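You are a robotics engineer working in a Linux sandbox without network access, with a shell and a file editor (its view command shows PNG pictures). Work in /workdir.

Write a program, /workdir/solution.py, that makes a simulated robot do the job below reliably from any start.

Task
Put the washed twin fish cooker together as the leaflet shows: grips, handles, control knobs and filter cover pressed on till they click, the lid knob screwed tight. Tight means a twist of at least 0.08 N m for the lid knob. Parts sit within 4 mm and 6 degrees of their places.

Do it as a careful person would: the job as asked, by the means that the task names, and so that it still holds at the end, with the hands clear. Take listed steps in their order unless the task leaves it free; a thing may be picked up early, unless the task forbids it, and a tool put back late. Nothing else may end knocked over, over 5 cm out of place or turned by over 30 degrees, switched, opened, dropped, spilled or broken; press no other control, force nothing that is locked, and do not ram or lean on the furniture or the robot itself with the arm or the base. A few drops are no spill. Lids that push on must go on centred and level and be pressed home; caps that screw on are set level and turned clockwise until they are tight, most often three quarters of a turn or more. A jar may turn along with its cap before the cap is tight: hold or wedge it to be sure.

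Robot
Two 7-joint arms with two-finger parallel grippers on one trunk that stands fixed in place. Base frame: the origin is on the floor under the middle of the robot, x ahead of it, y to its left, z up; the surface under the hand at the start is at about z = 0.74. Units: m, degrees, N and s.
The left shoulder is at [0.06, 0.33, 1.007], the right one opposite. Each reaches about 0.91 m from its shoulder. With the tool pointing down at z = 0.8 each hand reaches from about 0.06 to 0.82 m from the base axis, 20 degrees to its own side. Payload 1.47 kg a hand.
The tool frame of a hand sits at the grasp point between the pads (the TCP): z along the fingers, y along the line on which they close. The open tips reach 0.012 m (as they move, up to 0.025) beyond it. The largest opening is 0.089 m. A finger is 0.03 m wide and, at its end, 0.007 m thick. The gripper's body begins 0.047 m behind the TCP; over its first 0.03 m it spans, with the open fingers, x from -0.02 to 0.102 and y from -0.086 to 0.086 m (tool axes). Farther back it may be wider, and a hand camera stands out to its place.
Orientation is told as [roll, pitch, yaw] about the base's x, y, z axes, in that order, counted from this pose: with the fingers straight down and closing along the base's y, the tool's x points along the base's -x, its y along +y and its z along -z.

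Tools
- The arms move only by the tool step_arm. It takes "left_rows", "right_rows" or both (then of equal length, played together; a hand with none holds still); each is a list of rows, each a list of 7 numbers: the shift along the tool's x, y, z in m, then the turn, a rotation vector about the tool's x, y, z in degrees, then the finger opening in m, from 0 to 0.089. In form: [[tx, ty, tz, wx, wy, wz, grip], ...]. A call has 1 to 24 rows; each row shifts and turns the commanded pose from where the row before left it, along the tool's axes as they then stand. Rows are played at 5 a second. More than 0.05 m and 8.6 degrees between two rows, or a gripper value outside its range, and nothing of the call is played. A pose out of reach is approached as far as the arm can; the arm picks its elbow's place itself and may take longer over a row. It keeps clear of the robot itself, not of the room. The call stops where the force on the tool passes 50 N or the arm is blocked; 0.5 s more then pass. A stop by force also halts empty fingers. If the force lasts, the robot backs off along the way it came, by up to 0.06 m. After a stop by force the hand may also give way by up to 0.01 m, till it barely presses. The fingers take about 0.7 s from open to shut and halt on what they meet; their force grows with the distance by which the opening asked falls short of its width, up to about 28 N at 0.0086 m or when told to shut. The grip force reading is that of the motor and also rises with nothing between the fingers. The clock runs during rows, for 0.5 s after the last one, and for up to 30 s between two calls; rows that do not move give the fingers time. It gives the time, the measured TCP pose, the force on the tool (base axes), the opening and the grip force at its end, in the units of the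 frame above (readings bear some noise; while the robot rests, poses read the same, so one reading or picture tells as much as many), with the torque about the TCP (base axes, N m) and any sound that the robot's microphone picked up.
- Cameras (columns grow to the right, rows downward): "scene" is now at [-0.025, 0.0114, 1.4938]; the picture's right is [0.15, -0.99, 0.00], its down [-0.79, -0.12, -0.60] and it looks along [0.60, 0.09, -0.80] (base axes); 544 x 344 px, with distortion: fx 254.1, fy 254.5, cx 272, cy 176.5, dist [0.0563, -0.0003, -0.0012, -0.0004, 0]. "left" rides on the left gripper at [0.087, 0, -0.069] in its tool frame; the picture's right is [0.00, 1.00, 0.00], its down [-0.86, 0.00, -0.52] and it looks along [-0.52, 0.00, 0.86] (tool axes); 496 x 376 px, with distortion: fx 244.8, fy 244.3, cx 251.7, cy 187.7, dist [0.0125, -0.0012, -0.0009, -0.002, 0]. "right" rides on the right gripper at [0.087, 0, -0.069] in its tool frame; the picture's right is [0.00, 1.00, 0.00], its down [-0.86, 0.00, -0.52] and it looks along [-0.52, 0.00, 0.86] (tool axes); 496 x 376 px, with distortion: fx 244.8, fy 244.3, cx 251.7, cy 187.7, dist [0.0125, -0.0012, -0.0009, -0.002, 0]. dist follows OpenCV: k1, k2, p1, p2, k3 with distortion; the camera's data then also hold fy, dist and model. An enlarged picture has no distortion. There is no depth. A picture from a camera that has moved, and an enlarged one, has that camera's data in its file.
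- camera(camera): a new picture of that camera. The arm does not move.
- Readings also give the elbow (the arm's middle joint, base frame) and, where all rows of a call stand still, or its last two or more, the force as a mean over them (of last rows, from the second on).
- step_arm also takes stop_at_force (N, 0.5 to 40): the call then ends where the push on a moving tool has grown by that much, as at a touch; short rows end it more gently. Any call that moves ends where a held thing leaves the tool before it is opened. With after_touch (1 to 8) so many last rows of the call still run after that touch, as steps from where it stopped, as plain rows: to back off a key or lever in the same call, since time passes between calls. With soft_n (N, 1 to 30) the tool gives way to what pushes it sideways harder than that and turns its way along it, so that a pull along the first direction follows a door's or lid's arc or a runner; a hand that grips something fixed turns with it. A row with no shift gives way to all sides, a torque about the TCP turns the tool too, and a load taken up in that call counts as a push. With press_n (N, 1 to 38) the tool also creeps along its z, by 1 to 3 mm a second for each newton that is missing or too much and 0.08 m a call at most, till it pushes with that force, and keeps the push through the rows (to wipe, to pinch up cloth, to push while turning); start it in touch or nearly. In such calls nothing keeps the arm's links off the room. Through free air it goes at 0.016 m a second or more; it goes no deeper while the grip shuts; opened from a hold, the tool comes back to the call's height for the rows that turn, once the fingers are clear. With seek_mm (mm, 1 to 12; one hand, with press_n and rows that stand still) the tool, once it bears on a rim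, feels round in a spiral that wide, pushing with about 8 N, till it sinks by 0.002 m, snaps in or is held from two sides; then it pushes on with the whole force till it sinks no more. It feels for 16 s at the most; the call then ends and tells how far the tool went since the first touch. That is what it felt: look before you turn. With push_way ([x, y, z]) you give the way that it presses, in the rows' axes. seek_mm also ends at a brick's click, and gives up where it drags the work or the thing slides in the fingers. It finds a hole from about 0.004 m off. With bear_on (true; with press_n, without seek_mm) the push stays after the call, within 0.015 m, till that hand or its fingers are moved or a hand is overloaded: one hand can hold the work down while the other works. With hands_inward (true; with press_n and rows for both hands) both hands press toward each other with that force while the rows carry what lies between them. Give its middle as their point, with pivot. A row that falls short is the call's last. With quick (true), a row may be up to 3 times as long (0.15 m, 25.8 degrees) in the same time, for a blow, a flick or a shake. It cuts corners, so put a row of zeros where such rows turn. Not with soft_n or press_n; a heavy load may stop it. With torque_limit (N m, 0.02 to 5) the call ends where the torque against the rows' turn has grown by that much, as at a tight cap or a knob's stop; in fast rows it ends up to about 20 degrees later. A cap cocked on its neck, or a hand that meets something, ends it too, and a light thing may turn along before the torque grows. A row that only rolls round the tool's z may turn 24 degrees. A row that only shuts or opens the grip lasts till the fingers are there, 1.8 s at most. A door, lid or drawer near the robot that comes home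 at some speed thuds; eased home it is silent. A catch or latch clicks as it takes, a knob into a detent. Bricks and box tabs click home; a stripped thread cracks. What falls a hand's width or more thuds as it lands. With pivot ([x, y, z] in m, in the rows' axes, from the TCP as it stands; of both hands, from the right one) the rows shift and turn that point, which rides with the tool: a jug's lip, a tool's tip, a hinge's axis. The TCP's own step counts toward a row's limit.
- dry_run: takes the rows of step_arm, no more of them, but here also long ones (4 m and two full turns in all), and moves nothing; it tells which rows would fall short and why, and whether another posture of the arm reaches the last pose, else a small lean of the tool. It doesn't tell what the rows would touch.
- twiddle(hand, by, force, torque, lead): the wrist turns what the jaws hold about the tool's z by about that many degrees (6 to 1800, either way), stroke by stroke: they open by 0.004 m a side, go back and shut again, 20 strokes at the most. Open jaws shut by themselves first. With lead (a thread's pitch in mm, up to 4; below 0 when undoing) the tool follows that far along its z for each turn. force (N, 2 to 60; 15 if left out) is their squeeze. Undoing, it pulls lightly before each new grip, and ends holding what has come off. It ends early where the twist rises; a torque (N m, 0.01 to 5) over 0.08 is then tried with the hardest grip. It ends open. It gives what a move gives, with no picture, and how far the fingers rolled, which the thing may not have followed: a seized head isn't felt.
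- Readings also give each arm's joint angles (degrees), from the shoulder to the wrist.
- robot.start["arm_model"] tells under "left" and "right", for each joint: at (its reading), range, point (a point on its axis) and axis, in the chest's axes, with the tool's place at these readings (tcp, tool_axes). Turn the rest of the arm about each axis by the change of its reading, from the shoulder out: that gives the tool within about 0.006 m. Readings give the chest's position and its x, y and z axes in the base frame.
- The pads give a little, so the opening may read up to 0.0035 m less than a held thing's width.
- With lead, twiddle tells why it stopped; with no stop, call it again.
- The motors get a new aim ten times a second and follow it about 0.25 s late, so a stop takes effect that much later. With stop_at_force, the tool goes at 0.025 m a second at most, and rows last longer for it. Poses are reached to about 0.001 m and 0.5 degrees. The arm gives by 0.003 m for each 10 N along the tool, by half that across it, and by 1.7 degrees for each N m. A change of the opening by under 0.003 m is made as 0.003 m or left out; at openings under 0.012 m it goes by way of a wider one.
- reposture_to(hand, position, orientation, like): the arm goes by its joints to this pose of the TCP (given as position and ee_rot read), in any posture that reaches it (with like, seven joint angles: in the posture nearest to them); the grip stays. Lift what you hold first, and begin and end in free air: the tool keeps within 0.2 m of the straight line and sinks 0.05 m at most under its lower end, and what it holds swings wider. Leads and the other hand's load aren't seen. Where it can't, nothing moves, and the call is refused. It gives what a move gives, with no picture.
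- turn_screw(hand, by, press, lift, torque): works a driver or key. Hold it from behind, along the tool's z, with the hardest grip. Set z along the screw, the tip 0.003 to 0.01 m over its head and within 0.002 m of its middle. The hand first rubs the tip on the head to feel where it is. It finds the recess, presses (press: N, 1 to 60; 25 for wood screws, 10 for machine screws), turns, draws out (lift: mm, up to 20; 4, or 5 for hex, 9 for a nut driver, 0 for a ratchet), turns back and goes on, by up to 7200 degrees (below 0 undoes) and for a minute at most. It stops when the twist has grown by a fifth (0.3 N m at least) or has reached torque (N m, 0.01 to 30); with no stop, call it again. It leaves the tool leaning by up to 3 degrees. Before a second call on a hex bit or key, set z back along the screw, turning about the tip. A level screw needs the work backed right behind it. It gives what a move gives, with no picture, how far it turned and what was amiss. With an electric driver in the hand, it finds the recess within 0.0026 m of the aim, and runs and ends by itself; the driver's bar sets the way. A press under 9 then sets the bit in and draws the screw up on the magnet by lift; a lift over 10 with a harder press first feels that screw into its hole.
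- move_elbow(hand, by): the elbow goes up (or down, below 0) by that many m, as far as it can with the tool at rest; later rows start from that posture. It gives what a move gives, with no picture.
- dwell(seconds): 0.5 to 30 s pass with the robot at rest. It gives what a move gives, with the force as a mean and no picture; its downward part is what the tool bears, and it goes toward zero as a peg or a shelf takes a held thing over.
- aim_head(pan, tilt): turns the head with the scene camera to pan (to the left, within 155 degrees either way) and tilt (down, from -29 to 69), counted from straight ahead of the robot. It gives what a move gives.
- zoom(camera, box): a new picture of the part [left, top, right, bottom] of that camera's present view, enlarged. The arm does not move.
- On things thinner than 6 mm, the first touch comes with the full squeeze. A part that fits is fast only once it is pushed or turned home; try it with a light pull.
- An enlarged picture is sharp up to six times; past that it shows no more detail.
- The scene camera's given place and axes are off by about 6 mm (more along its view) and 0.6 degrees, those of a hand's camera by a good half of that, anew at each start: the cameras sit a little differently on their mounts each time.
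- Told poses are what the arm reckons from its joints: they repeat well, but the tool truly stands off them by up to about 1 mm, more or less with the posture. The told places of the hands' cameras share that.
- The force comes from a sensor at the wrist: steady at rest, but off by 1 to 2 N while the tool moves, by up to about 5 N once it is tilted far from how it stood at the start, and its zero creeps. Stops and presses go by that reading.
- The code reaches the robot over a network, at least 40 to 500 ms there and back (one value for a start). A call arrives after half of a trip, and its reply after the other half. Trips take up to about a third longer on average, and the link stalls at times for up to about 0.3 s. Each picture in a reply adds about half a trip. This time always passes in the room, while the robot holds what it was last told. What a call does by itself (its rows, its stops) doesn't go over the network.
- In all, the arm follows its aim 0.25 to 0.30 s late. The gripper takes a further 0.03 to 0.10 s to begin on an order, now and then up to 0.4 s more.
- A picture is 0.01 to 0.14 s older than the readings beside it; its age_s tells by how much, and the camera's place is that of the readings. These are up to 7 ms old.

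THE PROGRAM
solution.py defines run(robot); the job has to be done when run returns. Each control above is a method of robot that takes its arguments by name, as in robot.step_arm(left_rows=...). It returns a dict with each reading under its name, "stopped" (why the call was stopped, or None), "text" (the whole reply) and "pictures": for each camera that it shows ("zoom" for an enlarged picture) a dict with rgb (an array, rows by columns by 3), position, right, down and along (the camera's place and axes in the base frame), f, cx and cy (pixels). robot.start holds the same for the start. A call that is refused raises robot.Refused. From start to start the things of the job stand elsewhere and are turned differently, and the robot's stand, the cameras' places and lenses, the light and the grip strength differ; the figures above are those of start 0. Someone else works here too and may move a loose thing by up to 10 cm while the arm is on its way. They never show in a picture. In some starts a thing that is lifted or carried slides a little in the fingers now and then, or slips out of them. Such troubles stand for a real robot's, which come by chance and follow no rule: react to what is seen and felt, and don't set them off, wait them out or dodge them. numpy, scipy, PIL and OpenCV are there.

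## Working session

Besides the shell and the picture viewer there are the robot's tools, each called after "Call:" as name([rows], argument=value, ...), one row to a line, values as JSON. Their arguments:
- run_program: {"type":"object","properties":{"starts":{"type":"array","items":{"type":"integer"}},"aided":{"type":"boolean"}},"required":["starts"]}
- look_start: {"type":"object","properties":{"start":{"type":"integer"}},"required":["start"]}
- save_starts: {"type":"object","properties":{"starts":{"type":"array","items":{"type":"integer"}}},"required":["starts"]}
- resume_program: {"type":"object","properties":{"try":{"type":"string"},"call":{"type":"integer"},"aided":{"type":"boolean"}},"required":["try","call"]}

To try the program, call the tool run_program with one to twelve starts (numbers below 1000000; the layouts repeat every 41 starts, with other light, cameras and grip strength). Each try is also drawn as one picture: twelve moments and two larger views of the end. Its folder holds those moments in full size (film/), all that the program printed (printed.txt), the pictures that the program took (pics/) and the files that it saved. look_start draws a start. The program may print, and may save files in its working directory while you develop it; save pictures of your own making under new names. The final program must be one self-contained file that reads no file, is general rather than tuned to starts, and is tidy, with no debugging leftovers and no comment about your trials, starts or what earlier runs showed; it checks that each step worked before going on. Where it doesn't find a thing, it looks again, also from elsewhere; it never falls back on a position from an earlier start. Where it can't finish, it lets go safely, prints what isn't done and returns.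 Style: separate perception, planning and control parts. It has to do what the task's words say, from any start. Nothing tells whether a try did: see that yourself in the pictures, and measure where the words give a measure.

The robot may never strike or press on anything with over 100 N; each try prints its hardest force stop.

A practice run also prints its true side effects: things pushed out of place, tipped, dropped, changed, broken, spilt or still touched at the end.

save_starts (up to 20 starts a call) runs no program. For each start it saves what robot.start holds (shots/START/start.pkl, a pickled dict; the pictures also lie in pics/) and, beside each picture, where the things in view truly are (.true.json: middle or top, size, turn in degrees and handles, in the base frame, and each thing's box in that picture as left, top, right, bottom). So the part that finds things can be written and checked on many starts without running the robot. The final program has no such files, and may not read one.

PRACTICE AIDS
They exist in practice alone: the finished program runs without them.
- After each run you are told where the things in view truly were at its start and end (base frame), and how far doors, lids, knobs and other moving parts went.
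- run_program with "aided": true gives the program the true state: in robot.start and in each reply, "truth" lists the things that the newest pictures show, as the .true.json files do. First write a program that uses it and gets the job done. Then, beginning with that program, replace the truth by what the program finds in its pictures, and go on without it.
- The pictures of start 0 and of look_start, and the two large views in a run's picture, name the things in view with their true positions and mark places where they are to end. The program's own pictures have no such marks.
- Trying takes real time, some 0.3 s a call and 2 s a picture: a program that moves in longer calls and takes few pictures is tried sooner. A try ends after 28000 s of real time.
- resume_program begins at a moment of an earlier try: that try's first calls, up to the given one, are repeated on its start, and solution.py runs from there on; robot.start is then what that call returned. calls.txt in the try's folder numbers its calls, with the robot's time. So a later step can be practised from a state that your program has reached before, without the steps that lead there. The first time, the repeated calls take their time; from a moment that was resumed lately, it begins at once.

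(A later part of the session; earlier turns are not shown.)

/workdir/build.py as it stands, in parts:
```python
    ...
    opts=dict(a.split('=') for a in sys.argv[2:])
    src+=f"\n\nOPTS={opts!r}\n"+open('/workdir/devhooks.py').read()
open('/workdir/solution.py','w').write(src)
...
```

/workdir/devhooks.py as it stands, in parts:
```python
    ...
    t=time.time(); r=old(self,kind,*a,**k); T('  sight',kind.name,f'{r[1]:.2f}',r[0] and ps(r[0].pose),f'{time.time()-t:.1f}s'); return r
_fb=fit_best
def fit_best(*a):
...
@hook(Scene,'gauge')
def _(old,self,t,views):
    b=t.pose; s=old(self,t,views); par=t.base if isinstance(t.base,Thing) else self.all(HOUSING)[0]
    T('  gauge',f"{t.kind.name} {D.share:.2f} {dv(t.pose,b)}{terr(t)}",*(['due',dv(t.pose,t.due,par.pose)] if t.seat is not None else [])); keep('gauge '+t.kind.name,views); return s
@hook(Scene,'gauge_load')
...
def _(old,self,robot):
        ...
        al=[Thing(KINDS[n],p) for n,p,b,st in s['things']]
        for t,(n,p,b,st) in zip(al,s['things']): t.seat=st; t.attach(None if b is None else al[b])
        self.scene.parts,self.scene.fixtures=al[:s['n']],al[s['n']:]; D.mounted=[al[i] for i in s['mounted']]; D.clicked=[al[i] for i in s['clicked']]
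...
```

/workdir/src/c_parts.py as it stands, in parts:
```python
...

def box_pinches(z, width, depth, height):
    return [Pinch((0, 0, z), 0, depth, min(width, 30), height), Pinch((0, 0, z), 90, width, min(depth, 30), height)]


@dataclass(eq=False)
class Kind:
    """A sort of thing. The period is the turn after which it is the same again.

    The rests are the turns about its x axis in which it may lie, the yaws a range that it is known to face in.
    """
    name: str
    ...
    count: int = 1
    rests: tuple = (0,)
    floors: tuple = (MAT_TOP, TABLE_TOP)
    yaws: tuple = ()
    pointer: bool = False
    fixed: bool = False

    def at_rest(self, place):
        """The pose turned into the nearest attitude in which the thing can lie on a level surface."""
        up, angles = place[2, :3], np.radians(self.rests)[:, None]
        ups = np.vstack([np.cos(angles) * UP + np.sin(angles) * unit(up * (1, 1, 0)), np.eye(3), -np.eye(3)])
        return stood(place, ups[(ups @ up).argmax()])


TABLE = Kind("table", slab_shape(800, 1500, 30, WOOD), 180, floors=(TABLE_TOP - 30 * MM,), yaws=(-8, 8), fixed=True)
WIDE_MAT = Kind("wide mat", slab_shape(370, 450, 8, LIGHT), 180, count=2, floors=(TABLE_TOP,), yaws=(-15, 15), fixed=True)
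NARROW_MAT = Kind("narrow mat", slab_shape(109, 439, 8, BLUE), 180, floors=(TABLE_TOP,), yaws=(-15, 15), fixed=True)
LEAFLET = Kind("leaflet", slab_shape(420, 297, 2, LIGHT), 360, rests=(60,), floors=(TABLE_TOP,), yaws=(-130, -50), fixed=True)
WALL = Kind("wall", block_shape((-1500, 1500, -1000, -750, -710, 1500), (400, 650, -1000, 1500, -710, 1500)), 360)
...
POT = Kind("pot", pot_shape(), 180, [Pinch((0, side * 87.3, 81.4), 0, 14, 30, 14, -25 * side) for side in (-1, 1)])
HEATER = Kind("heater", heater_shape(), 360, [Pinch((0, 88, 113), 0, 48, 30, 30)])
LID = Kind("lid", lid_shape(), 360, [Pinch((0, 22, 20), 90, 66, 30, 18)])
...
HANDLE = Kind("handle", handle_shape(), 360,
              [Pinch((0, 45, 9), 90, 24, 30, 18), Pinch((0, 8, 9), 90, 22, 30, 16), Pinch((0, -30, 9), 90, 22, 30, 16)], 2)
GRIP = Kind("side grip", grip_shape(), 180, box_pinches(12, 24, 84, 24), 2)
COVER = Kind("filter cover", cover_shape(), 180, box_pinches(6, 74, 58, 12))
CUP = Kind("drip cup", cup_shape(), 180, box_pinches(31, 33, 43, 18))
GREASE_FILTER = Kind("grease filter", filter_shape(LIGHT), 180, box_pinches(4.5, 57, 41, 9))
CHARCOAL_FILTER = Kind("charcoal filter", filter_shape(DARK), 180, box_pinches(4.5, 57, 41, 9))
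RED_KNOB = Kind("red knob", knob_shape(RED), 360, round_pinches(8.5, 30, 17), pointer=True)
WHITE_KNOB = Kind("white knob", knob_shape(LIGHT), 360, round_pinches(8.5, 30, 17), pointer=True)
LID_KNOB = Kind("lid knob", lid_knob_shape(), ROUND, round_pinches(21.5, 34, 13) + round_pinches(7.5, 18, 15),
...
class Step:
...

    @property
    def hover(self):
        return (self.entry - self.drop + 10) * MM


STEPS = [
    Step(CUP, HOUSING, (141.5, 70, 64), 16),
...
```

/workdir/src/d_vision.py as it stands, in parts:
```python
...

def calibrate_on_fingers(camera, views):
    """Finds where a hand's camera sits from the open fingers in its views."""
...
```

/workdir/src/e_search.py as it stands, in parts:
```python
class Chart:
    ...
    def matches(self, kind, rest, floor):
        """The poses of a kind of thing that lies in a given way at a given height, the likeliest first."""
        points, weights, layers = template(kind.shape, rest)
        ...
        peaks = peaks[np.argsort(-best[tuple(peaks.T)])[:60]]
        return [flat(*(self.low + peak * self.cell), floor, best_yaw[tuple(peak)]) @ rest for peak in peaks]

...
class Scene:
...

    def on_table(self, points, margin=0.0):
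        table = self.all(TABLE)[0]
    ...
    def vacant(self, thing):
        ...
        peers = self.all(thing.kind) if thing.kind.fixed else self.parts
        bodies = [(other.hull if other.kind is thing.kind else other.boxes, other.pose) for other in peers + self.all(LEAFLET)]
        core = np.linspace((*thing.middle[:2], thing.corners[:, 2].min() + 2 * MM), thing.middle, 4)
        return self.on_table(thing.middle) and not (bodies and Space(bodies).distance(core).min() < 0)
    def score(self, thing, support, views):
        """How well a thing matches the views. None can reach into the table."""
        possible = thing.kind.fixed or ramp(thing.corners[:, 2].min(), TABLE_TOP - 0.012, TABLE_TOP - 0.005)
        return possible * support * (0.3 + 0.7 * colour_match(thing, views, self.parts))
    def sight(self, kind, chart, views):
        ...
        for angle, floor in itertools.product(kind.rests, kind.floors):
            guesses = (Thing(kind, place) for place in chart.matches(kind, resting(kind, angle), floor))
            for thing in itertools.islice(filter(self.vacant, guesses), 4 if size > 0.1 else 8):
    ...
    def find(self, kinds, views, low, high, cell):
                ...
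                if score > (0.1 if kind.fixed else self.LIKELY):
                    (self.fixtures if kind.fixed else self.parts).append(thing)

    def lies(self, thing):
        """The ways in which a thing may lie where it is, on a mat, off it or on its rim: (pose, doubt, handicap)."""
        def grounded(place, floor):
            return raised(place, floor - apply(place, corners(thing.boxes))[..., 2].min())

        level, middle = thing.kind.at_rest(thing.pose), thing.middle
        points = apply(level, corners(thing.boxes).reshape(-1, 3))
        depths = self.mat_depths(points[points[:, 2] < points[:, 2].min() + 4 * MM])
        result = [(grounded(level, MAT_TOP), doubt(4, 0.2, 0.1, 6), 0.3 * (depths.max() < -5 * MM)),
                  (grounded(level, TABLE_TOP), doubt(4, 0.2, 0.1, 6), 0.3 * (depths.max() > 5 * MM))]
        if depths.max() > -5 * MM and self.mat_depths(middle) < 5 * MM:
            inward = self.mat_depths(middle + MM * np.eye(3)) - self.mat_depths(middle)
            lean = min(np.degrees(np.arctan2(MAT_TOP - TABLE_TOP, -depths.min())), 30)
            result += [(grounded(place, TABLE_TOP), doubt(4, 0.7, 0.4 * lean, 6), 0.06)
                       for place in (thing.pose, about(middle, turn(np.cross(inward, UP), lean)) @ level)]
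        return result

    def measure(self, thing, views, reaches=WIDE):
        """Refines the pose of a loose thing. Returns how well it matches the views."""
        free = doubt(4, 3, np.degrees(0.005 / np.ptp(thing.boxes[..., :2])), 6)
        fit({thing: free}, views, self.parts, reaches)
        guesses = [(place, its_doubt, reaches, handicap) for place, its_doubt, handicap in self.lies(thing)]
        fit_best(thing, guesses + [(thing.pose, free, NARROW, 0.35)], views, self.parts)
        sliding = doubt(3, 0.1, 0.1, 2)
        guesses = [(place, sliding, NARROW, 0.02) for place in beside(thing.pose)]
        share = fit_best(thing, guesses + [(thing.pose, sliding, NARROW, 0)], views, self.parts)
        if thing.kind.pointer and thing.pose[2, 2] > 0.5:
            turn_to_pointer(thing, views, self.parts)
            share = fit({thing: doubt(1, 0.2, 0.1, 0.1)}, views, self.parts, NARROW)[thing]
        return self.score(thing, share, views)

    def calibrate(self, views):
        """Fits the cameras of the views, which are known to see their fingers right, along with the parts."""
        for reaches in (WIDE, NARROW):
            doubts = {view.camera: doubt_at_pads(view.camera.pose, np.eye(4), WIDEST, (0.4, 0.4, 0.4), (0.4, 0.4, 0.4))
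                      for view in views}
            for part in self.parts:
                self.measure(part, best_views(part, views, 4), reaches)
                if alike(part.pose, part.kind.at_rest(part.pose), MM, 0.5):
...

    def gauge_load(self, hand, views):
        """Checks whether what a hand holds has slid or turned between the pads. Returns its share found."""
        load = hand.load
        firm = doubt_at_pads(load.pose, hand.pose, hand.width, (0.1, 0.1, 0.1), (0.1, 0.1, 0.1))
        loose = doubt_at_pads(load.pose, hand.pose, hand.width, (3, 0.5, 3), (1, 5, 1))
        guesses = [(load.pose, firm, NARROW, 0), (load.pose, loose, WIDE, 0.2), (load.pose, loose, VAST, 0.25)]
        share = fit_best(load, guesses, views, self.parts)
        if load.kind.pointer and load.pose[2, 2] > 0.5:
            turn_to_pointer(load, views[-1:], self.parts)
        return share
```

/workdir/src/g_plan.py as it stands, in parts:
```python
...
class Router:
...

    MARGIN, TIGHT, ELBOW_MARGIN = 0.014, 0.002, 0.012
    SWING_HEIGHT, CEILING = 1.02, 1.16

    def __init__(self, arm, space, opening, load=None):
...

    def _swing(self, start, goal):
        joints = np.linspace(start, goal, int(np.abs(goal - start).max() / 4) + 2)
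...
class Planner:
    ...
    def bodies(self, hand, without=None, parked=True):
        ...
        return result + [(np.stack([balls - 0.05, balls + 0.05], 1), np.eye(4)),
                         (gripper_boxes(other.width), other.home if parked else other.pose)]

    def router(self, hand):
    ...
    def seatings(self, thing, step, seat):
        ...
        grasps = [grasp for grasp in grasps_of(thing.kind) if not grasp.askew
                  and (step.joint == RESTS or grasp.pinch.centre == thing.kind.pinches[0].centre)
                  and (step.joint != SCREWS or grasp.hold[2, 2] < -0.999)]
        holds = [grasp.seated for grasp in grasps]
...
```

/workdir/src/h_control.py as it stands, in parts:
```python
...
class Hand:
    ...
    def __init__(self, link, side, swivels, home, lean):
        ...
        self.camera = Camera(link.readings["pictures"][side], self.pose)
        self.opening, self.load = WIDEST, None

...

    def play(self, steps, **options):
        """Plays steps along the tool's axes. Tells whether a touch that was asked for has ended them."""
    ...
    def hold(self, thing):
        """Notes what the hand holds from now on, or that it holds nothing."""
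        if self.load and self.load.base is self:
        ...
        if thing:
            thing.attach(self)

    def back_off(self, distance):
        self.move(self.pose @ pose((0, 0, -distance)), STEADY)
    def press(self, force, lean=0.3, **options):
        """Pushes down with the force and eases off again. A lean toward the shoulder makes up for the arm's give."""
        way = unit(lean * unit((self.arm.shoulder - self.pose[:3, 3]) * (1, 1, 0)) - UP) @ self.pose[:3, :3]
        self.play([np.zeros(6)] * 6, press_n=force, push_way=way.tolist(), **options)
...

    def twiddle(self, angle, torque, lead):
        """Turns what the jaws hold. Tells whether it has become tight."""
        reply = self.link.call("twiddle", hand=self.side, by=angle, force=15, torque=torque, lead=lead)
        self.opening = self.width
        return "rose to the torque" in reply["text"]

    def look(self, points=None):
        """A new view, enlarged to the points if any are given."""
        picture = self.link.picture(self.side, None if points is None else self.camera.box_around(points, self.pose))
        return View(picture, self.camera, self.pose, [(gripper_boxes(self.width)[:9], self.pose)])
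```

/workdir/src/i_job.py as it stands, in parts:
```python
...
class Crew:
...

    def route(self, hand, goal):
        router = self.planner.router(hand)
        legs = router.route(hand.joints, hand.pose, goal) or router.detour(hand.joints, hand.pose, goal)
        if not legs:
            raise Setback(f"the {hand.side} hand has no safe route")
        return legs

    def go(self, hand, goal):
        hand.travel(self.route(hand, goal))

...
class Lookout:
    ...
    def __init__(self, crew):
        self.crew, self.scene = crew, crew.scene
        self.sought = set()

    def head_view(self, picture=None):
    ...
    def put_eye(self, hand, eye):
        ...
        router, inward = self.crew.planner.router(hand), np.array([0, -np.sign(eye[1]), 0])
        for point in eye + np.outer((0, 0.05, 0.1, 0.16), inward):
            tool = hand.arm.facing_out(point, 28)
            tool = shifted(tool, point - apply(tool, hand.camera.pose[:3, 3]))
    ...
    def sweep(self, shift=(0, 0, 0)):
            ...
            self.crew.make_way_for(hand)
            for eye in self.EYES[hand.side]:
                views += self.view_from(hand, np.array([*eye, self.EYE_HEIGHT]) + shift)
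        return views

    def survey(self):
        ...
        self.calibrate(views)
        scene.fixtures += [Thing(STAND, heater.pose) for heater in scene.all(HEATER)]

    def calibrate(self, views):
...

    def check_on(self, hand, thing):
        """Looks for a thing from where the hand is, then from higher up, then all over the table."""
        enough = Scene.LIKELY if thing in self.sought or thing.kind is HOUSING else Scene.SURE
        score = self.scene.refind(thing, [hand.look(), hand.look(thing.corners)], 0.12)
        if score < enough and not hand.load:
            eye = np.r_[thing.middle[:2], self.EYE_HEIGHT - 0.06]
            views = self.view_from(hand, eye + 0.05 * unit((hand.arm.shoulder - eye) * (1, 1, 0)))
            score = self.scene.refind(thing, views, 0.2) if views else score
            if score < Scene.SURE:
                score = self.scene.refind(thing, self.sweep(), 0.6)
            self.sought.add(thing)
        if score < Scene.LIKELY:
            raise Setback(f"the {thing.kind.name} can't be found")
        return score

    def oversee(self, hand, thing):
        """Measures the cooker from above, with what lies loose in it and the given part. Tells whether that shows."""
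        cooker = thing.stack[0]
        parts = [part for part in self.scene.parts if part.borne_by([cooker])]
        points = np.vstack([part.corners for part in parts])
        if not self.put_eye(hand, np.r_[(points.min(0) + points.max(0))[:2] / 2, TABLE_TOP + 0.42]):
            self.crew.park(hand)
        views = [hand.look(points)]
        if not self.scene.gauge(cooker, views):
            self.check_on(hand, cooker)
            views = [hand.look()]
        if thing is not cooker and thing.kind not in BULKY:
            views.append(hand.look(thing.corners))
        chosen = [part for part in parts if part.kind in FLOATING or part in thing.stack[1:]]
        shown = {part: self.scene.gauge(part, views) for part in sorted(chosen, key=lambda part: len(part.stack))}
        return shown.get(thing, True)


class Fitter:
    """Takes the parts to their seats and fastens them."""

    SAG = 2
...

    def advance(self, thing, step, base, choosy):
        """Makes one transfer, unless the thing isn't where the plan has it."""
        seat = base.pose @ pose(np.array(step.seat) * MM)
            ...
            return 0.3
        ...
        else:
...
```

```bash
cd /workdir && cp -r src old/src_030 && cat > tmp/e1.py <<'E'
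exec(open('/workdir/tmp/ed.py').read())
# geometry
sub('a','''        return (np.linalg.norm(np.maximum(outside, 0), axis=-1) + np.minimum(outside.max(-1), 0)).min(-1)
''','''        return (np.linalg.norm(np.maximum(outside, 0), axis=-1) + np.minimum(outside.max(-1), 0)).min(-1)

    def tops(self, points, margin, below):
        """The height of what stands within the margin of points that are seen from above. What hangs higher is left out."""
        result = np.zeros(np.shape(points)[:-1])
        for i in np.flatnonzero(self.centres[:, 2] - self.extents[:, 2] < below):
            local, level = (points[..., :2] - self.centres[i, :2]) @ self.axes[i, :2], np.linalg.norm(self.axes[i, :2], axis=0)
            over = (np.abs(local) < self.halves[i] + margin * level).all(-1)
            result[over] = np.maximum(result[over], self.centres[i, 2] + self.extents[i, 2])
        return result
''')
# parts
fn('c','box_pinches','''
def box_pinches(z, width, depth, height):
    """Across the middle of a box both ways, and near the ends of its long sides."""
    ends = [(side * (width / 2 - 12), 0, 0, depth) for side in (-1, 1) if width > 50]
    ends += [(0, side * (depth / 2 - 12), 90, width) for side in (-1, 1) if depth > 50]
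    return ([Pinch((0, 0, z), 0, depth, min(width, 30), height), Pinch((0, 0, z), 90, width, min(depth, 30), height)]
            + [Pinch((x, y, z), yaw, across, 24, height) for x, y, yaw, across in ends])
''')
sub('c','''    The rests are the turns about its x axis in which it may lie, the yaws a range that it is known to face in.
''','''    The rests are the turns about its x axis in which it may lie, the tumbles the further turns about x and y in which
    it may end after a fall. The yaws are a range that it is known to face in. It may come on a stand.
''')
sub('c','''    rests: tuple = (0,)
''','''    rests: tuple = (0,)
    tumbles: tuple = ()
''')
sub('c','''    fixed: bool = False

''','''    fixed: bool = False
    stand: object = None

''')
sub('c','''        return stood(place, ups[(ups @ up).argmax()])
''','''        return stood(place, ups[(ups @ up).argmax()])

    def turned_like(self, place, other):
        """Of the poses in which the thing is the same as in the place, the one that is nearest to the other pose."""
        yaw = yaw_of(inverse(place) @ other)
        return place @ flat(0, 0, 0, yaw - wrapped(yaw, self.period))
''')
sub('c','''[Pinch((0, 88, 113), 0, 48, 30, 30)])''','''[Pinch((0, 88, 113), 0, 48, 30, 30)], stand=STAND)''')
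sub('c','''Pinch((0, -30, 9), 90, 22, 30, 16)], 2)''','''Pinch((0, -30, 9), 90, 22, 30, 16)], 2,
              tumbles=((0, 90), (0, -90), (180, 0)))''')
sub('c','''box_pinches(12, 24, 84, 24), 2)''','''box_pinches(12, 24, 84, 24), 2, tumbles=((0, 90), (180, 0)))''')
sub('c','''box_pinches(6, 74, 58, 12))''','''box_pinches(6, 74, 58, 12), tumbles=((180, 0),))''')
sub('c','''box_pinches(31, 33, 43, 18))''','''box_pinches(31, 33, 43, 18), tumbles=((90, 0), (0, 90), (180, 0)))''')
sub('c','''filter_shape(LIGHT), 180, box_pinches(4.5, 57, 41, 9))''','''filter_shape(LIGHT), 180, box_pinches(5.5, 57, 41, 7))''')
sub('c','''filter_shape(DARK), 180, box_pinches(4.5, 57, 41, 9))''','''filter_shape(DARK), 180, box_pinches(5.5, 57, 41, 7))''')
sub('c','''knob_shape(RED), 360, round_pinches(8.5, 30, 17), pointer=True)''','''knob_shape(RED), 360, round_pinches(8.5, 30, 17), tumbles=((90, 0), (180, 0)), pointer=True)''')
sub('c','''knob_shape(LIGHT), 360, round_pinches(8.5, 30, 17), pointer=True)''','''knob_shape(LIGHT), 360, round_pinches(8.5, 30, 17), tumbles=((90, 0), (180, 0)), pointer=True)''')
sub('c','''    @property
    def stack(self):''','''    @property
    def bottom(self):
        return self.corners[:, 2].min()

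    @property
    def stack(self):''')
# vision
fn('d','fit_best','''
def fit_best(thing, guesses, views, things, plausible=lambda place: True):
    """Fits a thing from each guess (pose, doubt, reaches, handicap) and keeps the best. Returns its share found."""
    results = []
    for thing.pose, its_doubt, reaches, handicap in guesses:
        share = fit({thing: its_doubt}, views, things, reaches)[thing]
        results.append((share * (1 - handicap) - (not plausible(thing.pose)), share, thing.pose))
    _, share, thing.pose = max(results, key=lambda result: result[0])
    return share
''')
sub('d','''def calibrate_on_fingers(''','''def leaning(place, angle=20):
    """The pose leant to each of its sides."""
    return [place @ pose(rotation=turn((*axis, 0), angle)) for axis in circle(1, count=4)]


def calibrate_on_fingers(''')
s=open(F['d']).read()
s=s.rstrip('\n')+'''


def showing_through(thing, views, things):
    """The share of the edges that still show although the thing should hide them."""
    others, trusts = [other for other in things if other is not thing], [np.zeros(8 * len(views))]
    for other, view in itertools.product(others, views):
        if Space([(other.hull, other.pose)]).distance(thing.middle) < 0.06:
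            edges = Edges(other, view, others)
            behind = ~view.shows(apply(other.pose, edges.local), [thing])
            if behind.any():
                trusts.append(edges.measure(MM)[3][behind])
    return np.concatenate(trusts).mean() if views else 0.0
'''
open(F['d'],'w').write(s)
sub('e','''"""The poses of a kind of thing that lies in a given way at a given height, the likeliest first."""''','''"""Matches (score, pose) for a kind of thing that lies in a given way at a given height, the best first."""''')
sub('e','''        return [flat(*(self.low + peak * self.cell), floor, best_yaw[tuple(peak)]) @ rest for peak in peaks]''',
'''        return [(best[tuple(peak)], flat(*(self.low + peak * self.cell), floor, best_yaw[tuple(peak)]) @ rest) for peak in peaks]''')
fn('e','resting','''
def resting(kind, roll, pitch=0):
    """The pose of a thing that lies turned about its x and y axes, with its lowest point at height 0."""
    rotation = turn((0, 1, 0), pitch) @ turn((1, 0, 0), roll)
    return pose(-UP * (corners(kind.shape.boxes) @ rotation[2]).min(), rotation)
''')
sub('e','''for other in peers + self.all(LEAFLET)]
        core = np.linspace((*thing.middle[:2], thing.corners[:, 2].min() + 2 * MM), thing.middle, 4)''','''
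                  for other in peers + self.all(LEAFLET) + self.all(STAND)]
        core = np.linspace((*thing.middle[:2], thing.bottom + 2 * MM), thing.middle, 4)''')
sub('e','other.pose) \n','other.pose)\n')
sub('e','ramp(thing.corners[:, 2].min(), TABLE_TOP','ramp(thing.bottom, TABLE_TOP')
sub('e','for place in chart.matches(','for _, place in chart.matches(')
sub('e','''    def on_table(self''','''    def space(self, without=None):
        return Space([(thing.boxes, thing.pose) for thing in self.parts + self.fixtures if not thing.borne_by([without])])

    def on_table(self''')
sub('e','''                    (self.fixtures if kind.fixed else self.parts).append(thing)
''','''                    (self.fixtures if kind.fixed else self.parts).append(thing)
                    if kind.stand:
                        self.fixtures.append(Thing(kind.stand, thing.pose))
                        self.fixtures[-1].attach(thing)

    def trace(self, kind, chart, views):
        """Like sight, for a thing that has fallen: it may lie on any face, or lean, on whatever stands there."""
        space, best = self.space(), (None, 0.0)
        tops = space.tops(chart.low + np.indices(chart.shape).T[::3, ::3] * chart.cell, 0, TABLE_TOP + 0.2)
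        levels = np.unique(np.round((tops[(tops > TABLE_TOP - MM) & (tops < TABLE_TOP + 0.2)] - TABLE_TOP) / (8 * MM)))
        for attitude in [(angle, 0) for angle in kind.rests] + list(kind.tumbles):
            matches = [match for level in levels
                       for match in chart.matches(kind, resting(kind, *attitude), TABLE_TOP + level * 8 * MM)[:20]]
            places = np.array([place for _, place in sorted(matches, key=lambda match: -match[0])])
            guesses = []
            for place in places[np.abs(space.clearance(places, kind.shape.boxes, 0.02) - 2 * MM) < 9 * MM]:
                if len(guesses) < 6 and not any(alike(place, guess.pose, 6 * MM, 20) for guess in guesses):
                    guesses += filter(self.vacant, [Thing(kind, place)])
            for thing in guesses:
                score = self.measure_fallen(thing, best_views(thing, views, 4))
                if score > best[1]:
                    best = thing, score
        return best

    def measure_fallen(self, thing, views):
        """Refines the pose of a thing that may lean any way. Returns how well it matches the views."""
        space, free = self.space(thing), doubt(5, 5, 10, 8)

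        def borne(place):
            return abs(space.clearance(place, thing.boxes, 0.01)[0]) < 5 * MM

        share = fit({thing: free}, views, self.parts, WIDE)[thing]
        if share > self.SHOWS / 2:
            guesses = [(place, free, WIDE, 0.1) for place in leaning(thing.pose)]
            share = fit_best(thing, guesses + [(thing.pose, free, NARROW, 0)], views, self.parts, borne)
        return borne(thing.pose) * self.score(thing, share, views) * (1 - showing_through(thing, views, self.parts))

    def let_fall(self, thing):
        """Supposes a thing that is no longer held to lie on what is below it."""
        top = self.space(thing).tops(thing.middle[None], 0, thing.bottom)[0]
        thing.pose = thing.kind.at_rest(thing.pose)
        thing.pose = raised(thing.pose, min(max(top, TABLE_TOP) - thing.bottom, 0))
''')
sub('e','''        free = doubt(4, 3, np.degrees(0.005 / np.ptp(thing.boxes[..., :2])), 6)
        fit({thing: free}, views, self.parts, reaches)
        guesses = [(place, its_doubt, reaches, handicap) for place, its_doubt, handicap in self.lies(thing)]
        fit_best(thing, guesses + [(thing.pose, free, NARROW, 0.35)], views, self.parts)
''','''        if thing.bottom > MAT_TOP + 0.015:
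            fit({thing: doubt(2, 0.5, 1, 3)}, views, self.parts, NARROW)
        else:
            free = doubt(4, 3, np.degrees(0.005 / np.ptp(thing.boxes[..., :2])), 6)
            fit({thing: free}, views, self.parts, reaches)
            guesses = [(place, its_doubt, reaches, handicap) for place, its_doubt, handicap in self.lies(thing)]
            fit_best(thing, guesses + [(thing.pose, free, NARROW, 0.35)], views, self.parts)
''')
fn('e','Scene.refind','''
    def refind(self, thing, views, radius, fallen=False):
        """Measures a thing, and looks around it in case that it has been moved. Returns how well it matches."""
        measure, search = (self.measure_fallen, self.trace) if fallen else (self.measure, self.sight)
        score, everything = measure(thing, best_views(thing, views, 4) if fallen else views), self.parts
        riders = [part for part in self.parts if part.borne_by([thing])]
        size = np.ptp(thing.boxes[..., :2])
        chart = Chart([view for view in views if view.whole], thing.middle[:2] - radius - size,
                      thing.middle[:2] + radius + size, 3 * MM if size + radius > 0.2 else 2 * MM)
        self.parts = [part for part in everything if part not in riders]
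        rival, rival_score = search(merged(thing, riders) if len(riders) > 1 else thing.kind, chart, views)
        self.parts = everything
        if rival_score > max(score + 0.1, self.LIKELY):
            thing.pose = thing.kind.turned_like(rival.pose, thing.pose)
            score = rival_score if fallen else measure(thing, views)
        return score
''')
fn('e','Scene.gauge','''
    def gauge(self, thing, views, pushed=True):
        """Refines the pose of the cooker or of a part in it, which may have been pushed. Tells whether it shows."""
        before, height = thing.pose, (thing.base.pose @ thing.seat)[2, 3] if thing.base else TABLE_TOP
        place, play = flat(*before[:2, 3], height, yaw_of(before)), (0.1, 0.03)
        guesses = [(place, doubt(1, *play, 0.4), NARROW, 0)]
        if pushed:
            guesses += [(guess, doubt(4, *play, 2), WIDE, 0.08 if guess is place else 0.15) for guess in (place, *beside(place))]
        shows = fit_best(thing, guesses, views, self.parts) > self.SHOWS
        if not shows:
            thing.pose = before
        elif thing.kind.pointer:
            turn_to_pointer(thing, views, self.parts)
        return shows

    def sits(self, thing, views, drop):
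        """Whether a gauged part shows in its seat, and isn't caught on the way that it had to drop."""
        guesses = [(thing.pose, doubt(1, 0.1, 0.1, 0.4), NARROW, 0)]
        if drop:
            caught = [raised(thing.pose, drop), *leaning(raised(thing.pose, drop / 2), np.degrees(drop / 0.05))]
            guesses += [(place, doubt(3, 1, 3, 4), WIDE, 0.25) for place in caught]
        shows = fit_best(thing, guesses, views, self.parts) > self.SHOWS
        return shows and alike(thing.offset, thing.seat, 8 * MM, 8) and (thing.offset - thing.seat)[2, 3] < 3 * MM
''')
fn('e','Scene.gauge_load','''
    def gauge_load(self, hand, views):
        """Checks whether what a hand holds has slid down or turned between the pads. Returns its share found."""
        load, gripped = hand.load, hand.pose @ hand.gripped
        pads = apply(hand.pose, (0, 0, tip_reach(hand.width) - 0.008))

        def plausible(place):
            slide = apply(place @ inverse(gripped), pads) - pads
            return slide[2] < 1.2 * MM and np.linalg.norm(slide[:2]) < 2.5 * MM

        firm = doubt_at_pads(load.pose, hand.pose, hand.width, (0.1, 0.1, 0.1), (0.1, 0.1, 0.1))
        loose = doubt_at_pads(load.pose, hand.pose, hand.width, (1, 0.5, 2), (1, 4, 1))
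        guesses = [(gripped, firm, NARROW, 0), (load.pose, firm, NARROW, 0.1)]
        guesses += [(raised(gripped, -slide * MM), loose, WIDE, 0.2) for slide in (0, 4, 8)]
        share = fit_best(load, guesses, views, self.parts, plausible)
        if load.kind.pointer and load.pose[2, 2] > 0.5:
            turn_to_pointer(load, views[-1:], self.parts)
        return share
''')
# arm
sub('f','def arc(self, start, goal):','def arc(self, start, goal, count=0):')
sub('f','count = int(max(change[0] / 2','count = count or int(max(change[0] / 2')
# planning
sub('g','''    MARGIN, TIGHT, ELBOW_MARGIN = 0.014, 0.002, 0.012
    SWING_HEIGHT, CEILING = 1.02, 1.16
''','''    MARGIN, TIGHT, ELBOW_MARGIN, SKIM = 0.014, 0.002, 0.012, 0.018
    SWING_HEIGHT, CEILING = 1.02, 1.16
    BENDS = np.vstack([(0, 0), circle(0.15, count=8), circle(0.33, count=8)])
''')
sub('g','''    def _swing(self''','''    def _courses(self, start, goal):
        """Bent ways across, first those that keep the load over the bare table and away from its edges."""
        tools = np.array([start, *self.arm.arc(start, goal, 40)])
        share = np.linspace(0, 1, len(tools))[:, None]
        shifts = np.array([3 * share * (1 - share) * ((1 - share) * a + share * b)
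                           for a, b in itertools.product(self.BENDS, repeat=2)])
        points = (tools @ np.r_[self.pivot, 1])[:, :2] + shifts
        reach = np.linalg.norm(tools[:, :2, 3] + shifts - self.arm.shoulder[:2], axis=-1)
        risks = (1 + 8 * ramp(self.space.tops(points, 0.035, self.SWING_HEIGHT), MAT_TOP, MAT_TOP + 0.05)
                 + 20 * (self.space.tops(points, -0.05, TABLE_TOP) < TABLE_TOP - 0.01)
                 + 20 * (ramp(reach, 0.68, 0.76) + ramp(reach, 0.27, 0.2)))
        costs = ((risks[:, 1:] + risks[:, :-1]) * np.linalg.norm(np.diff(points, axis=1), axis=-1)).sum(1)
        for best in np.argsort(costs)[[0, 1, 3, 7, 15]]:
            yield np.array([shifted(tool, (*shift, 0)) for tool, shift in zip(tools, shifts[best])])

    def _lowered(self, tools):
        """The poses as low as one can pass through them in turn, over their first and last one."""
        heights, lowest = np.arange(TABLE_TOP, self.CEILING, 0.006), []
        for tool in tools:
            column = np.array([raised(tool, height - tool[2, 3]) for height in heights])
            lowest.append((heights * (self.clearance(column, self.SKIM) < self.SKIM)).max() + 0.006)
        lowest[0], lowest[-1] = max(lowest[0], tools[0, 2, 3] + 0.01), max(lowest[-1], tools[-1, 2, 3] + 0.02)
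        along = np.r_[0, np.cumsum(np.linalg.norm(np.diff(tools[:, :2, 3], axis=0), axis=1))]
        heights = (lowest - 1.5 * np.maximum(np.abs(along - along[:, None]) - 0.015, 0)).max(1)
        return np.array([raised(tool, height - tool[2, 3]) for tool, height in zip(tools, heights)])

    def skimming(self, joints, start, goal):
        """A route on which the load would take least harm from a fall, or None."""
        for course in self._courses(start, goal) if np.linalg.norm((start - goal)[:2, 3]) > 0.06 else ():
            across = self._lowered(course)
            up, down = self._lift(start, goal, across[0, 2, 3])[1], self._lift(start, goal, across[-1, 2, 3])[2]
            legs = self._chain(joints, [up, (self.reachable(across, start, goal), self.MARGIN / 2), down])
            if legs:
                return legs
        return None

    def _swing(self''')
sub('g','''                  and (step.joint == RESTS or grasp.pinch.centre == thing.kind.pinches[0].centre)
''','''                  and np.allclose(np.abs(grasp.pinch.centre), np.abs(thing.kind.pinches[0].centre))
''')
# control
sub('h','self.opening, self.load = WIDEST, None','self.opening, self.load, self.gripped = WIDEST, None, None')
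sub('h','''"""Notes what the hand holds from now on, or that it holds nothing."""''','''"""Notes what the hand holds from now on and how it has gripped that, or that it holds nothing."""''')
sub('h','''            thing.attach(self)
''','''            thing.attach(self)
            self.gripped = thing.offset
''')
fn('h','Hand.twiddle','''
    def twiddle(self, angle, torque, lead):
        """Turns what the jaws hold. Tells by how much, and whether it has become tight."""
        text = self.link.call("twiddle", hand=self.side, by=angle, force=15, torque=torque, lead=lead)["text"]
        self.opening = self.width
        rolled = re.search(r"fingers rolled: (-?[\\d.]+)", text)
        return float(rolled[1]) if rolled else 0.0, "rose to the torque" in text
''')
sub('h','[(gripper_boxes(self.width)[:9], self.pose)])','[(gripper_boxes(self.width)[:9] + np.array([[-2], [2]]) * MM, self.pose)])')
E
python tmp/e1.py && sed -i 's/gripper_boxes(w)\[:9\],T/gripper_boxes(w)[:9]+np.array([[-2],[2]])*MM,T/' tmp/rp.py && python build.py dev && grep -n "STAND\|Kind(\"heater" src/c_parts.py | cut -c1-80
```

```text
2706 lines
266:STAND = Kind("heater stand", block_shape((-68, 68, 61, 115, 0, 64)), 360)
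269:HEATER = Kind("heater", heater_shape(), 360, [Pinch((0, 88, 113), 0, 48, 30,
```

```bash
cd /workdir && cat > tmp/e2.py <<'E'
exec(open('/workdir/tmp/ed.py').read())
fn('i','Crew.route','''
    def route(self, hand, goal):
        router = self.planner.router(hand)
        ways = ([router.skimming] if hand.load else []) + [router.route, router.detour]
        legs = next(filter(None, (way(hand.joints, hand.pose, goal) for way in ways)), None)
        if not legs:
            raise Setback(f"the {hand.side} hand has no safe route")
        return legs
''')
sub('i','''        self.crew, self.scene = crew, crew.scene
        self.sought = set()
''','''        self.crew, self.scene = crew, crew.scene
        self.hunted = set()
''')
sub('i','''        for point in eye + np.outer((0, 0.05, 0.1, 0.16), inward):
''','''        for aside, rise in ((0, 0), (0.05, 0), (0, 0.06), (0.1, 0), (0.04, 0.12), (0.16, 0)):
            point = eye + aside * inward + min(rise, max(self.EYE_HEIGHT - eye[2], 0)) * UP
''')
fn('i','Lookout.view_from','''
    def view_from(self, hand, eye, points):
        """A whole view straight down from a point and one that is enlarged to the points, if the camera can get there."""
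        return [hand.look(), hand.look(points)] if self.put_eye(hand, eye) else []
''')
sub('i','''            for eye in self.EYES[hand.side]:
                views += self.view_from(hand, np.array([*eye, self.EYE_HEIGHT]) + shift)
''','''            for eye in np.array([(*place, self.EYE_HEIGHT) for place in self.EYES[hand.side]]) + shift:
                views += self.view_from(hand, eye, [(eye[0] + x, eye[1], TABLE_TOP) for x in (-0.19, 0.19)])
''')
sub('i','''        scene.fixtures += [Thing(STAND, heater.pose) for heater in scene.all(HEATER)]
''','''        for stand in scene.all(STAND):
            stand.attach(None)
''')
fn('i','Lookout.check_on','''
    def check_on(self, hand, thing):
        """Looks for a thing from where the hand is, and hunts for it if it doesn't show well there."""
        enough = Scene.LIKELY if thing in self.hunted or thing.kind is HOUSING else Scene.SURE
        if self.scene.refind(thing, [hand.look(), hand.look(thing.corners)], 0.12) < enough:
            self.hunt(thing)

    def look_round(self, thing, radius):
        """Looks for a thing within a radius from three sides. Returns how well it matches."""
        middle, views = thing.middle, []
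        hand = min(self.crew.planner.hands, key=lambda hand: np.linalg.norm(middle - hand.arm.shoulder) + 0.2 * (hand.side == "right"))
        points = np.vstack([thing.corners + (*shift, 0) for shift in circle(radius / 2, count=4)])
        over = raised(pose(middle), 0.2 + 0.6 * radius + np.ptp(thing.boxes) / 3)[:3, 3] + 0.03 * hand.inward(middle)
        self.crew.make_way_for(hand)
        for shift in circle(0.07, count=3):
            views += self.view_from(hand, over + (*shift, 0), points)
        return self.scene.refind(thing, views, radius, thing.kind is not HOUSING) if views else 0.0

    def hunt(self, thing):
        """Finds a thing that may have fallen or been moved: near where it was, else anywhere on the table."""
        self.hunted.add(thing)
        if self.look_round(thing, 0.16) < Scene.SURE:
            self.scene.refind(thing, self.sweep(), 0.6, thing.kind is not HOUSING)
        if self.look_round(thing, 0.03) < Scene.LIKELY:
            raise Setback(f"the {thing.kind.name} can't be found")
''')
fn('i','Lookout.oversee','''
    def oversee(self, hand, thing):
        """Measures the cooker from above, with what lies loose in it and the given part. Returns the views."""
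        cooker, views = thing.stack[0], []
        parts = [part for part in self.scene.parts if part.borne_by([cooker])]
        points = np.vstack([part.corners for part in parts])
        over = np.r_[(points.min(0) + points.max(0))[:2] / 2, TABLE_TOP + 0.42]
        inward = hand.inward(over)
        for back, aside in ((0.04, 0.06), (0.15, -0.06)):
            if self.put_eye(hand, over + back * inward + aside * np.cross(UP, inward)):
                views.append(hand.look(points))
                if thing is not cooker and thing.kind not in BULKY:
                    views.append(hand.look(thing.corners))
        if not self.scene.gauge(cooker, views):
            self.hunt(cooker)
            views = self.view_from(hand, np.r_[cooker.middle[:2], over[2]] + 0.08 * inward, thing.corners)
        for part in sorted(parts, key=lambda part: len(part.stack)):
            if part.kind in FLOATING or part in thing.stack[1:]:
                self.scene.gauge(part, views)
        return views
''')
sub('h','''    def play(self''','''    def inward(self, point):
        """The level direction from a point to the shoulder."""
        return unit((self.arm.shoulder - point) * (1, 1, 0))

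    def play(self''')
sub('h','''unit(lean * unit((self.arm.shoulder - self.pose[:3, 3]) * (1, 1, 0)) - UP)''','''unit(lean * self.inward(self.pose[:3, 3]) - UP)''')
sub('i','''    SAG = 2
''','''    SAG, THREAD_TURNS, THREAD_PITCH = 2, 2.75, 1.0
''')
fn('i','Fitter.advance','''
    def advance(self, thing, step, base, choosy):
        """Makes one transfer, unless the thing isn't where the plan has it. Returns how much of a move that was."""
        seat = base.pose @ pose(np.array(step.seat) * MM)
        thing.pose = thing.kind.turned_like(thing.pose, seat) if alike(thing.pose, seat, 4 * MM, 181) else thing.pose
        if step.joint == RESTS and alike(thing.pose, seat, 4 * MM, 5):
            thing.attach(base)
            self.accept(thing, step, seat)
            return 1
        plan = self.planner.transfer(thing, step, seat, choosy)
        thing.seat = inverse(base.pose) @ raised(plan.place, -step.drop * MM)
        if not self.take(plan, thing):
            return 0.3
        if plan.taken_by:
            plan = self.pass_on(plan, thing, step, seat)
        if plan.final:
            self.install(plan, thing, step, base)
        else:
            self.put_down(plan, thing)
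        return 1
''')
sub('i','''        thing.pose = thing.kind.turned_like(thing.pose, seat) if alike(thing.pose, seat, 4 * MM, 181) else thing.pose
        if step.joint == RESTS and alike(thing.pose, seat, 4 * MM, 5):
            thing.attach(base)
            self.accept(thing, step, seat)
''','''        if step.joint == RESTS and alike(thing.kind.turned_like(thing.pose, seat), seat, 4 * MM, 5):
            thing.attach(base)
            self.accept(thing, step)
''')
fn('i','Fitter.recover','''
    def recover(self):
        """Leaves both hands empty, with what they held back where it came from or else on what is below."""
        for hand in self.planner.hands:
            if hand.load and self.holds(self.fallback):
                with contextlib.suppress(Setback):
                    self.put_down(self.fallback, hand.load)
            if hand.load and self.holds(self.fallback):
                with contextlib.suppress(Setback):
                    hand.move(raised(hand.pose, TABLE_TOP - hand.load.bottom), GENTLE, stop_at_force=4)
            if hand.load or hand.opening < hand.width - 2 * MM:
                thing = hand.load
                hand.hold(None)
                hand.grip(hand.width + 0.008)
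                if thing:
                    self.scene.let_fall(thing)
''')
fn('i','Fitter.look_again','''
    def look_again(self, thing, base):
        """Finds the cooker and a loose thing anew."""
        with contextlib.suppress(Setback):
            self.crew.make_way_for(self.crew.left)
            self.lookout.oversee(self.crew.left, base)
        if thing.base is None:
            with contextlib.suppress(Setback):
                self.lookout.hunt(thing)
''')
fn('i','Fitter.holds','''
    @staticmethod
    def holds(plan):
        """Whether the fingers are as far apart as the grasp is wide."""
        least = plan.grasp.pinch.width * MM
        return max(least - 4 * MM, least / 2) < plan.hand.width < plan.grasp.width + 3 * MM
''')
sub('i','''            thing.pose = thing.pose @ about_flange(plan.grasp, self.SAG)
''','''            thing.pose = thing.pose @ about_flange(plan.grasp, self.SAG)
            hand.gripped = thing.offset
''')
sub('i','''        self.inspect(plan.hand, thing, step)
        self.mounted.append(thing)
        if step.joint == CLICKS:
            self.clicked_on.append(thing)
''','''        self.accept(thing, step)
''')
fn('i','Fitter.aim','''
    def aim(self, plan, thing, base, height):
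        """Looks at the held thing and, unless that hides it, at its base.

        Returns the tool's pose that has the thing at a height over its seat, and whether the base is in doubt.
        """
        views, overseen = [plan.hand.look(np.vstack([base.corners, thing.corners]))], base.pose
        if thing.kind.pointer:
            views.append(plan.hand.look(thing.corners))
        self.check_load(plan, *views)
        missed = thing.kind not in BULKY and base.kind is not BASKET and not self.scene.gauge(base, views, False)
        seat, base.pose = base.pose @ thing.seat, overseen
        return raised(seat, height) @ inverse(thing.offset), missed

    def glance(self, plan, thing, base):
        """Measures the base anew, from where the held thing is out of the way."""
        hand, views = plan.hand, []
        start = hand.pose
        for aside in (-0.035, 0.035):
            with contextlib.suppress(Setback):
                self.crew.go(hand, raised(start, 0.06) @ pose((0, aside, 0)))
                views.append(hand.look(base.corners))
                views[-1].blockers.append((thing.boxes, thing.pose))
        self.scene.gauge(base, views)
        self.crew.carry(hand, start)
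''')
fn('i','Fitter.land','''
    def land(self, plan, thing, step, base):
        """Lines the thing up and lowers it into its seat. A floating base would follow a search, so it is probed."""
        hand, firm = plan.hand, base.kind not in FLOATING
        for number, probe in enumerate(self.PROBES[:4] if firm else self.PROBES):
            if number % 3 == 1 and thing.kind not in BULKY:
                self.glance(plan, thing, base)
            for _ in range(3):
                goal = shifted(self.aim(plan, thing, base, step.hover + step.drop * MM)[0], (*probe, 0))
                settled = alike(hand.pose, goal, 1.5 * MM, 1)
                hand.move(goal, GENTLE, stop_at_force=6)
                if settled:
                    break
            if self.lower(hand, thing, step, base, 4, firm):
                return
        raise Setback(f"the {thing.kind.name} doesn't go in")
''')
sub('i','if bears and height() < inside:','if bears and -6 * MM < height() < inside:')
sub('i','for slack in (1.5, 1.9, 2.3) if','for slack in (1.8, 2.5, 2.8) if')
sub('i','''            before = hand.pose
            hand.move(thing.due @ inverse(thing.pose) @ before, CREEP, stop_at_force=9)
''','''            before = hand.pose
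            goal, lift = thing.due @ inverse(thing.pose) @ before, 0 if part.kind is POT else 2 * MM
            hand.follow([raised(before, lift), raised(goal, lift)], CREEP, stop_at_force=9)
            hand.move(goal, CREEP, stop_at_force=9)
''')
fn('i','Fitter.screw','''
    def screw(self, plan, thing):
        """Turns the thing clockwise till it is tight. If that comes too soon, it has caught askew and is undone."""
        hand, total, tight = plan.hand, 0, False
        hand.press(4)
        for _ in range(4):
            if not tight:
                angle, tight = hand.twiddle(720, 0.13, self.THREAD_PITCH)
                total += angle
        if not (tight and total > self.THREAD_TURNS * 360):
            hand.twiddle(-min(total + 360, 1800), 0.5, -self.THREAD_PITCH)
            hand.grip(0)
            raise Setback(f"the {thing.kind.name} doesn't get tight on its seat")
''')
sub('i','self.screw(plan, thing, base)','self.screw(plan, thing)')
fn('i','Fitter.inspect','''
    def accept(self, thing, step):
        """Checks that the thing that has been let go sits in its seat, and counts it as mounted."""
        thing.offset = thing.seat = pose(np.array(step.seat) * MM)
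        views = self.lookout.oversee(self.crew.left, thing)
        if step.joint == RESTS and not self.scene.sits(thing, views, step.drop * MM):
            thing.attach(None)
            raise Setback(f"the {thing.kind.name} doesn't sit in its seat")
        self.mounted.append(thing)
        if step.joint == CLICKS:
            self.clicked_on.append(thing)
''')
sub('e','''        shows = fit_best(thing, guesses, views, self.parts) > self.SHOWS
        if not shows:''','''        shows = bool(views) and fit_best(thing, guesses, views, self.parts) > self.SHOWS
        if not shows:''')
E
python tmp/e2.py && python - <<'E'
import re
s=open('/workdir/devhooks.py').read()
s=s.replace('''def _(old,self,t,views):
    b=t.pose; s=old(self,t,views);''','''def _(old,self,t,views,*a):
    b=t.pose; s=old(self,t,views,*a);''').replace('''T('  gauge',f"{t''','''T('  near' if a else '  gauge',f"{t''')
s=s.replace("_fb=fit_best",'''@hook(Scene,'refind')
def _(old,self,thing,views,radius,fallen=False):
    t=time.time()
    if fallen: keep(f'prehunt {radius} '+thing.kind.name,views)
    r=old(self,thing,views,radius,fallen)
    if fallen: T('  HUNT',radius,thing.kind.name,f'{r:.2f}',ps(thing.pose),terr(thing),f'{time.time()-t:.0f}s'); keep('hunt '+thing.kind.name,views)
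    return r
@hook(Scene,'sits')
def _(old,self,t,*a):
    b=t.pose; r=old(self,t,*a); T('  sits',r,f'{D.share:.2f}',dv(t.pose,b)); return r
@hook(Router,'skimming')
def _(old,self,j,a,b):
    t=time.time(); r=old(self,j,a,b)
    if np.linalg.norm((a-b)[:2,3])>0.06: T('  skim',r and f"len {np.linalg.norm(np.diff(r[1].tools[:,:2,3],axis=0),axis=1).sum():.2f}/{np.linalg.norm((a-b)[:2,3]):.2f}",f'{time.time()-t:.1f}s')
    return r
_fb=fit_best''')
s=s.replace("for t,(n,p,b,st) in zip(al,s['things']): t.seat=st;","for t,(n,p,b,st) in zip(al,s['things']): t.seat=st;")
open('/workdir/devhooks.py','w').write(s)
E
python build.py dev && cat tmp/plantest.py
```

```text
2767 lines
"""python plantest.py RUN.. : plan every step offline from the surveyed state, with routes as at run time"""
from rp import *
class Fake(Hand):
    pose=property(lambda s:s._p); joints=property(lambda s:s._q); width=property(lambda s:s._w)
    def at(s,legs): s._p,s._q=legs[-1].tools[-1],legs[-1].joints[-1]
def setup(R,sn):
    H,S,P=crew_at(R,0,sn)
    for h in H: h.__class__=Fake; h._p=h.home; h._q=h.arm.solve(h.home)[0][0]; h._w=WIDEST
    return H,S,P
def go(P,h,goal,log):
    r=P.router(h); legs=r.route(h.joints,h.pose,goal)
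    if not legs:
        legs=r.detour(h.joints,h.pose,goal); log.append('DETOUR' if legs else 'NOROUTE')
    if legs: h.at(legs)
    else: h._p=goal; h._q=h.arm.solve(goal)[0][0]
def play(H,S,P,steps=STEPS,mounted=None):
    mounted=mounted or []; out=[]
    for step in steps:
        base=[t for t in S.all(HOUSING)+mounted if t.kind is step.base][step.which]
        th=min((t for t in S.all(step.part) if t not in mounted),key=lambda t:np.linalg.norm(t.middle-H[0].arm.shoulder))
        seat=base.pose@pose(np.array(step.seat)*MM); log=[]; t0=time.time()
        for moves in range(5):
            try: p=P.transfer(th,step,seat,moves<2)
            except Setback as e: log.append('FAIL '+str(e)[:14]); break
            h=p.hand; o=P.other(h); log.append(h.side[0]+('' if p.final else 'p' if p.taken_by else 's')+('%d'%(180-tilt_of(th.pose@p.grasp.hold)) if tilt_of(th.pose@p.grasp.hold)<150 else ''))
            if not alike(o.pose,o.home,.01,5): go(P,o,o.home,log)
            h._w=p.opening; g=th.pose@p.grasp.hold; hv=pose((0,0,-P.HOVER)); go(P,h,g@hv,log)
            h._q=h.arm.track(h._q,between(g@hv,g))[-1]; h._p=g; h._w=p.grasp.width; h.hold(th)
            if p.taken_by:
                go(P,h,p.place@p.grasp.hold,log); h.hold(None); o._w=p.taken_by.width+.012
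                go(P,o,th.pose@p.taken_by.hold@pose((0,0,-.1)),log); g=th.pose@p.taken_by.hold; o._q=o.arm.track(o._q,between(o._p,g))[-1]; o._p=g; o.hold(th)
                g=h._p@pose((0,0,-.1)); h._q=h.arm.track(h._q,between(h._p,g))[-1]; h._p=g; go(P,h,h.home,log)
                p=P.standing(o,th,[(0,p.taken_by,o._w)],step,P.seatings(th,step,seat)); h=o
                if not p: log.append('FAIL stand'); o.hold(None); break
            go(P,h,raised(p.place,step.hover if p.final else .02)@p.grasp.hold,log); h.hold(None); th.pose=p.place
            g=p.place@p.grasp.seated@hv; h._q=h.arm.track(h._q,between(h._p,g))[-1]; h._p=g; h._w=min(p.opening,p.grasp.width+.008)
            if p.final: break
        else: log.append('FAIL loop')
        th.attach(base); th.offset=th.seat=pose(np.array(step.seat)*MM); mounted.append(th)
        if th.kind in FLOATING and not P.regrip([th]): log.append('NOREGRIP')
        if th.kind is COVER:
            log+=['NOREGRIP '+t.kind.name for t in mounted if t.kind in(HANDLE,COVER) and not P.regrip([t])]
        out.append('+'.join(log)+(f'({time.time()-t0:.0f}s)' if time.time()-t0>8 else ''))
    return out
def surveyed(r):
    R=Run(r); H,S,P=setup(R,first_state(R))
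    for w in S.all(WALL): w.attach(S.all(TABLE)[0])
    S.survey_table([v for v in survey_views(R) if v.whole]); return R,H,S,P
if __name__=='__main__':
    for r in sys.argv[1:]:
        R,H,S,P=surveyed(r); print(r[-2:],' '.join(play(H,S,P)),flush=True)
```

```bash
cd /workdir && python - <<'E'
s=open('tmp/plantest.py').read()
s=s.replace("r=P.router(h); legs=r.route(h.joints,h.pose,goal)\n","""r=P.router(h); legs=None
    if h.load:
        t=time.time(); legs=r.skimming(h.joints,h.pose,goal); SK.append((h.load.kind.name,legs,r,time.time()-t))
        if not legs: log.append('NOSKIM')
    legs=legs or r.route(h.joints,h.pose,goal)
""").replace("class Fake","SK=[]\nclass Fake")
s=s.replace("""    for w in S.all(WALL): w.attach(S.all(TABLE)[0])
    S.survey_table([v for v in survey_views(R) if v.whole]); return""","    return")
s+='''        if len(sys.argv)==2:
            ims=[]
            for name,legs,r,t in SK:
                g=np.indices((200,170)).transpose(1,2,0)[::-1,::-1]*(0.004,0.007)+(0.15,-0.45)
                im=cv2.cvtColor((np.clip((r.space.tops(g,0,1.02)-0.70)/0.22,0,1)*255).astype('u1'),cv2.COLOR_GRAY2BGR)
                for l in legs or []:
                    for p,b in zip((l.tools@np.r_[r.pivot,1])[:,:3],l.tools):
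                        z=apply(b@r.load[1],corners(r.load[0]))[...,2].min()-0.74
                        cv2.circle(im,(int(169-(p[1]+0.45)/0.007),int(199-(p[0]-0.15)/0.004)),1,(0,int(255*(1-min(z/0.15,1))),int(255*min(z/0.15,1))),-1)
                cv2.putText(im,f'{name} {t:.1f}',(2,12),0,0.4,(255,255,0)); ims.append(im)
            tile(ims,8)
'''
open('tmp/plantest.py','w').write(s)
E
cd tmp && time python plantest.py 030_start54
```

```text
54 ls+l ls+l l l l l l rs+l l+NOSKIM l+NOSKIM l l l rs+l rs+l rs+l rs+l
real	0m27.940s
user	0m27.030s
sys	0m0.930s
```

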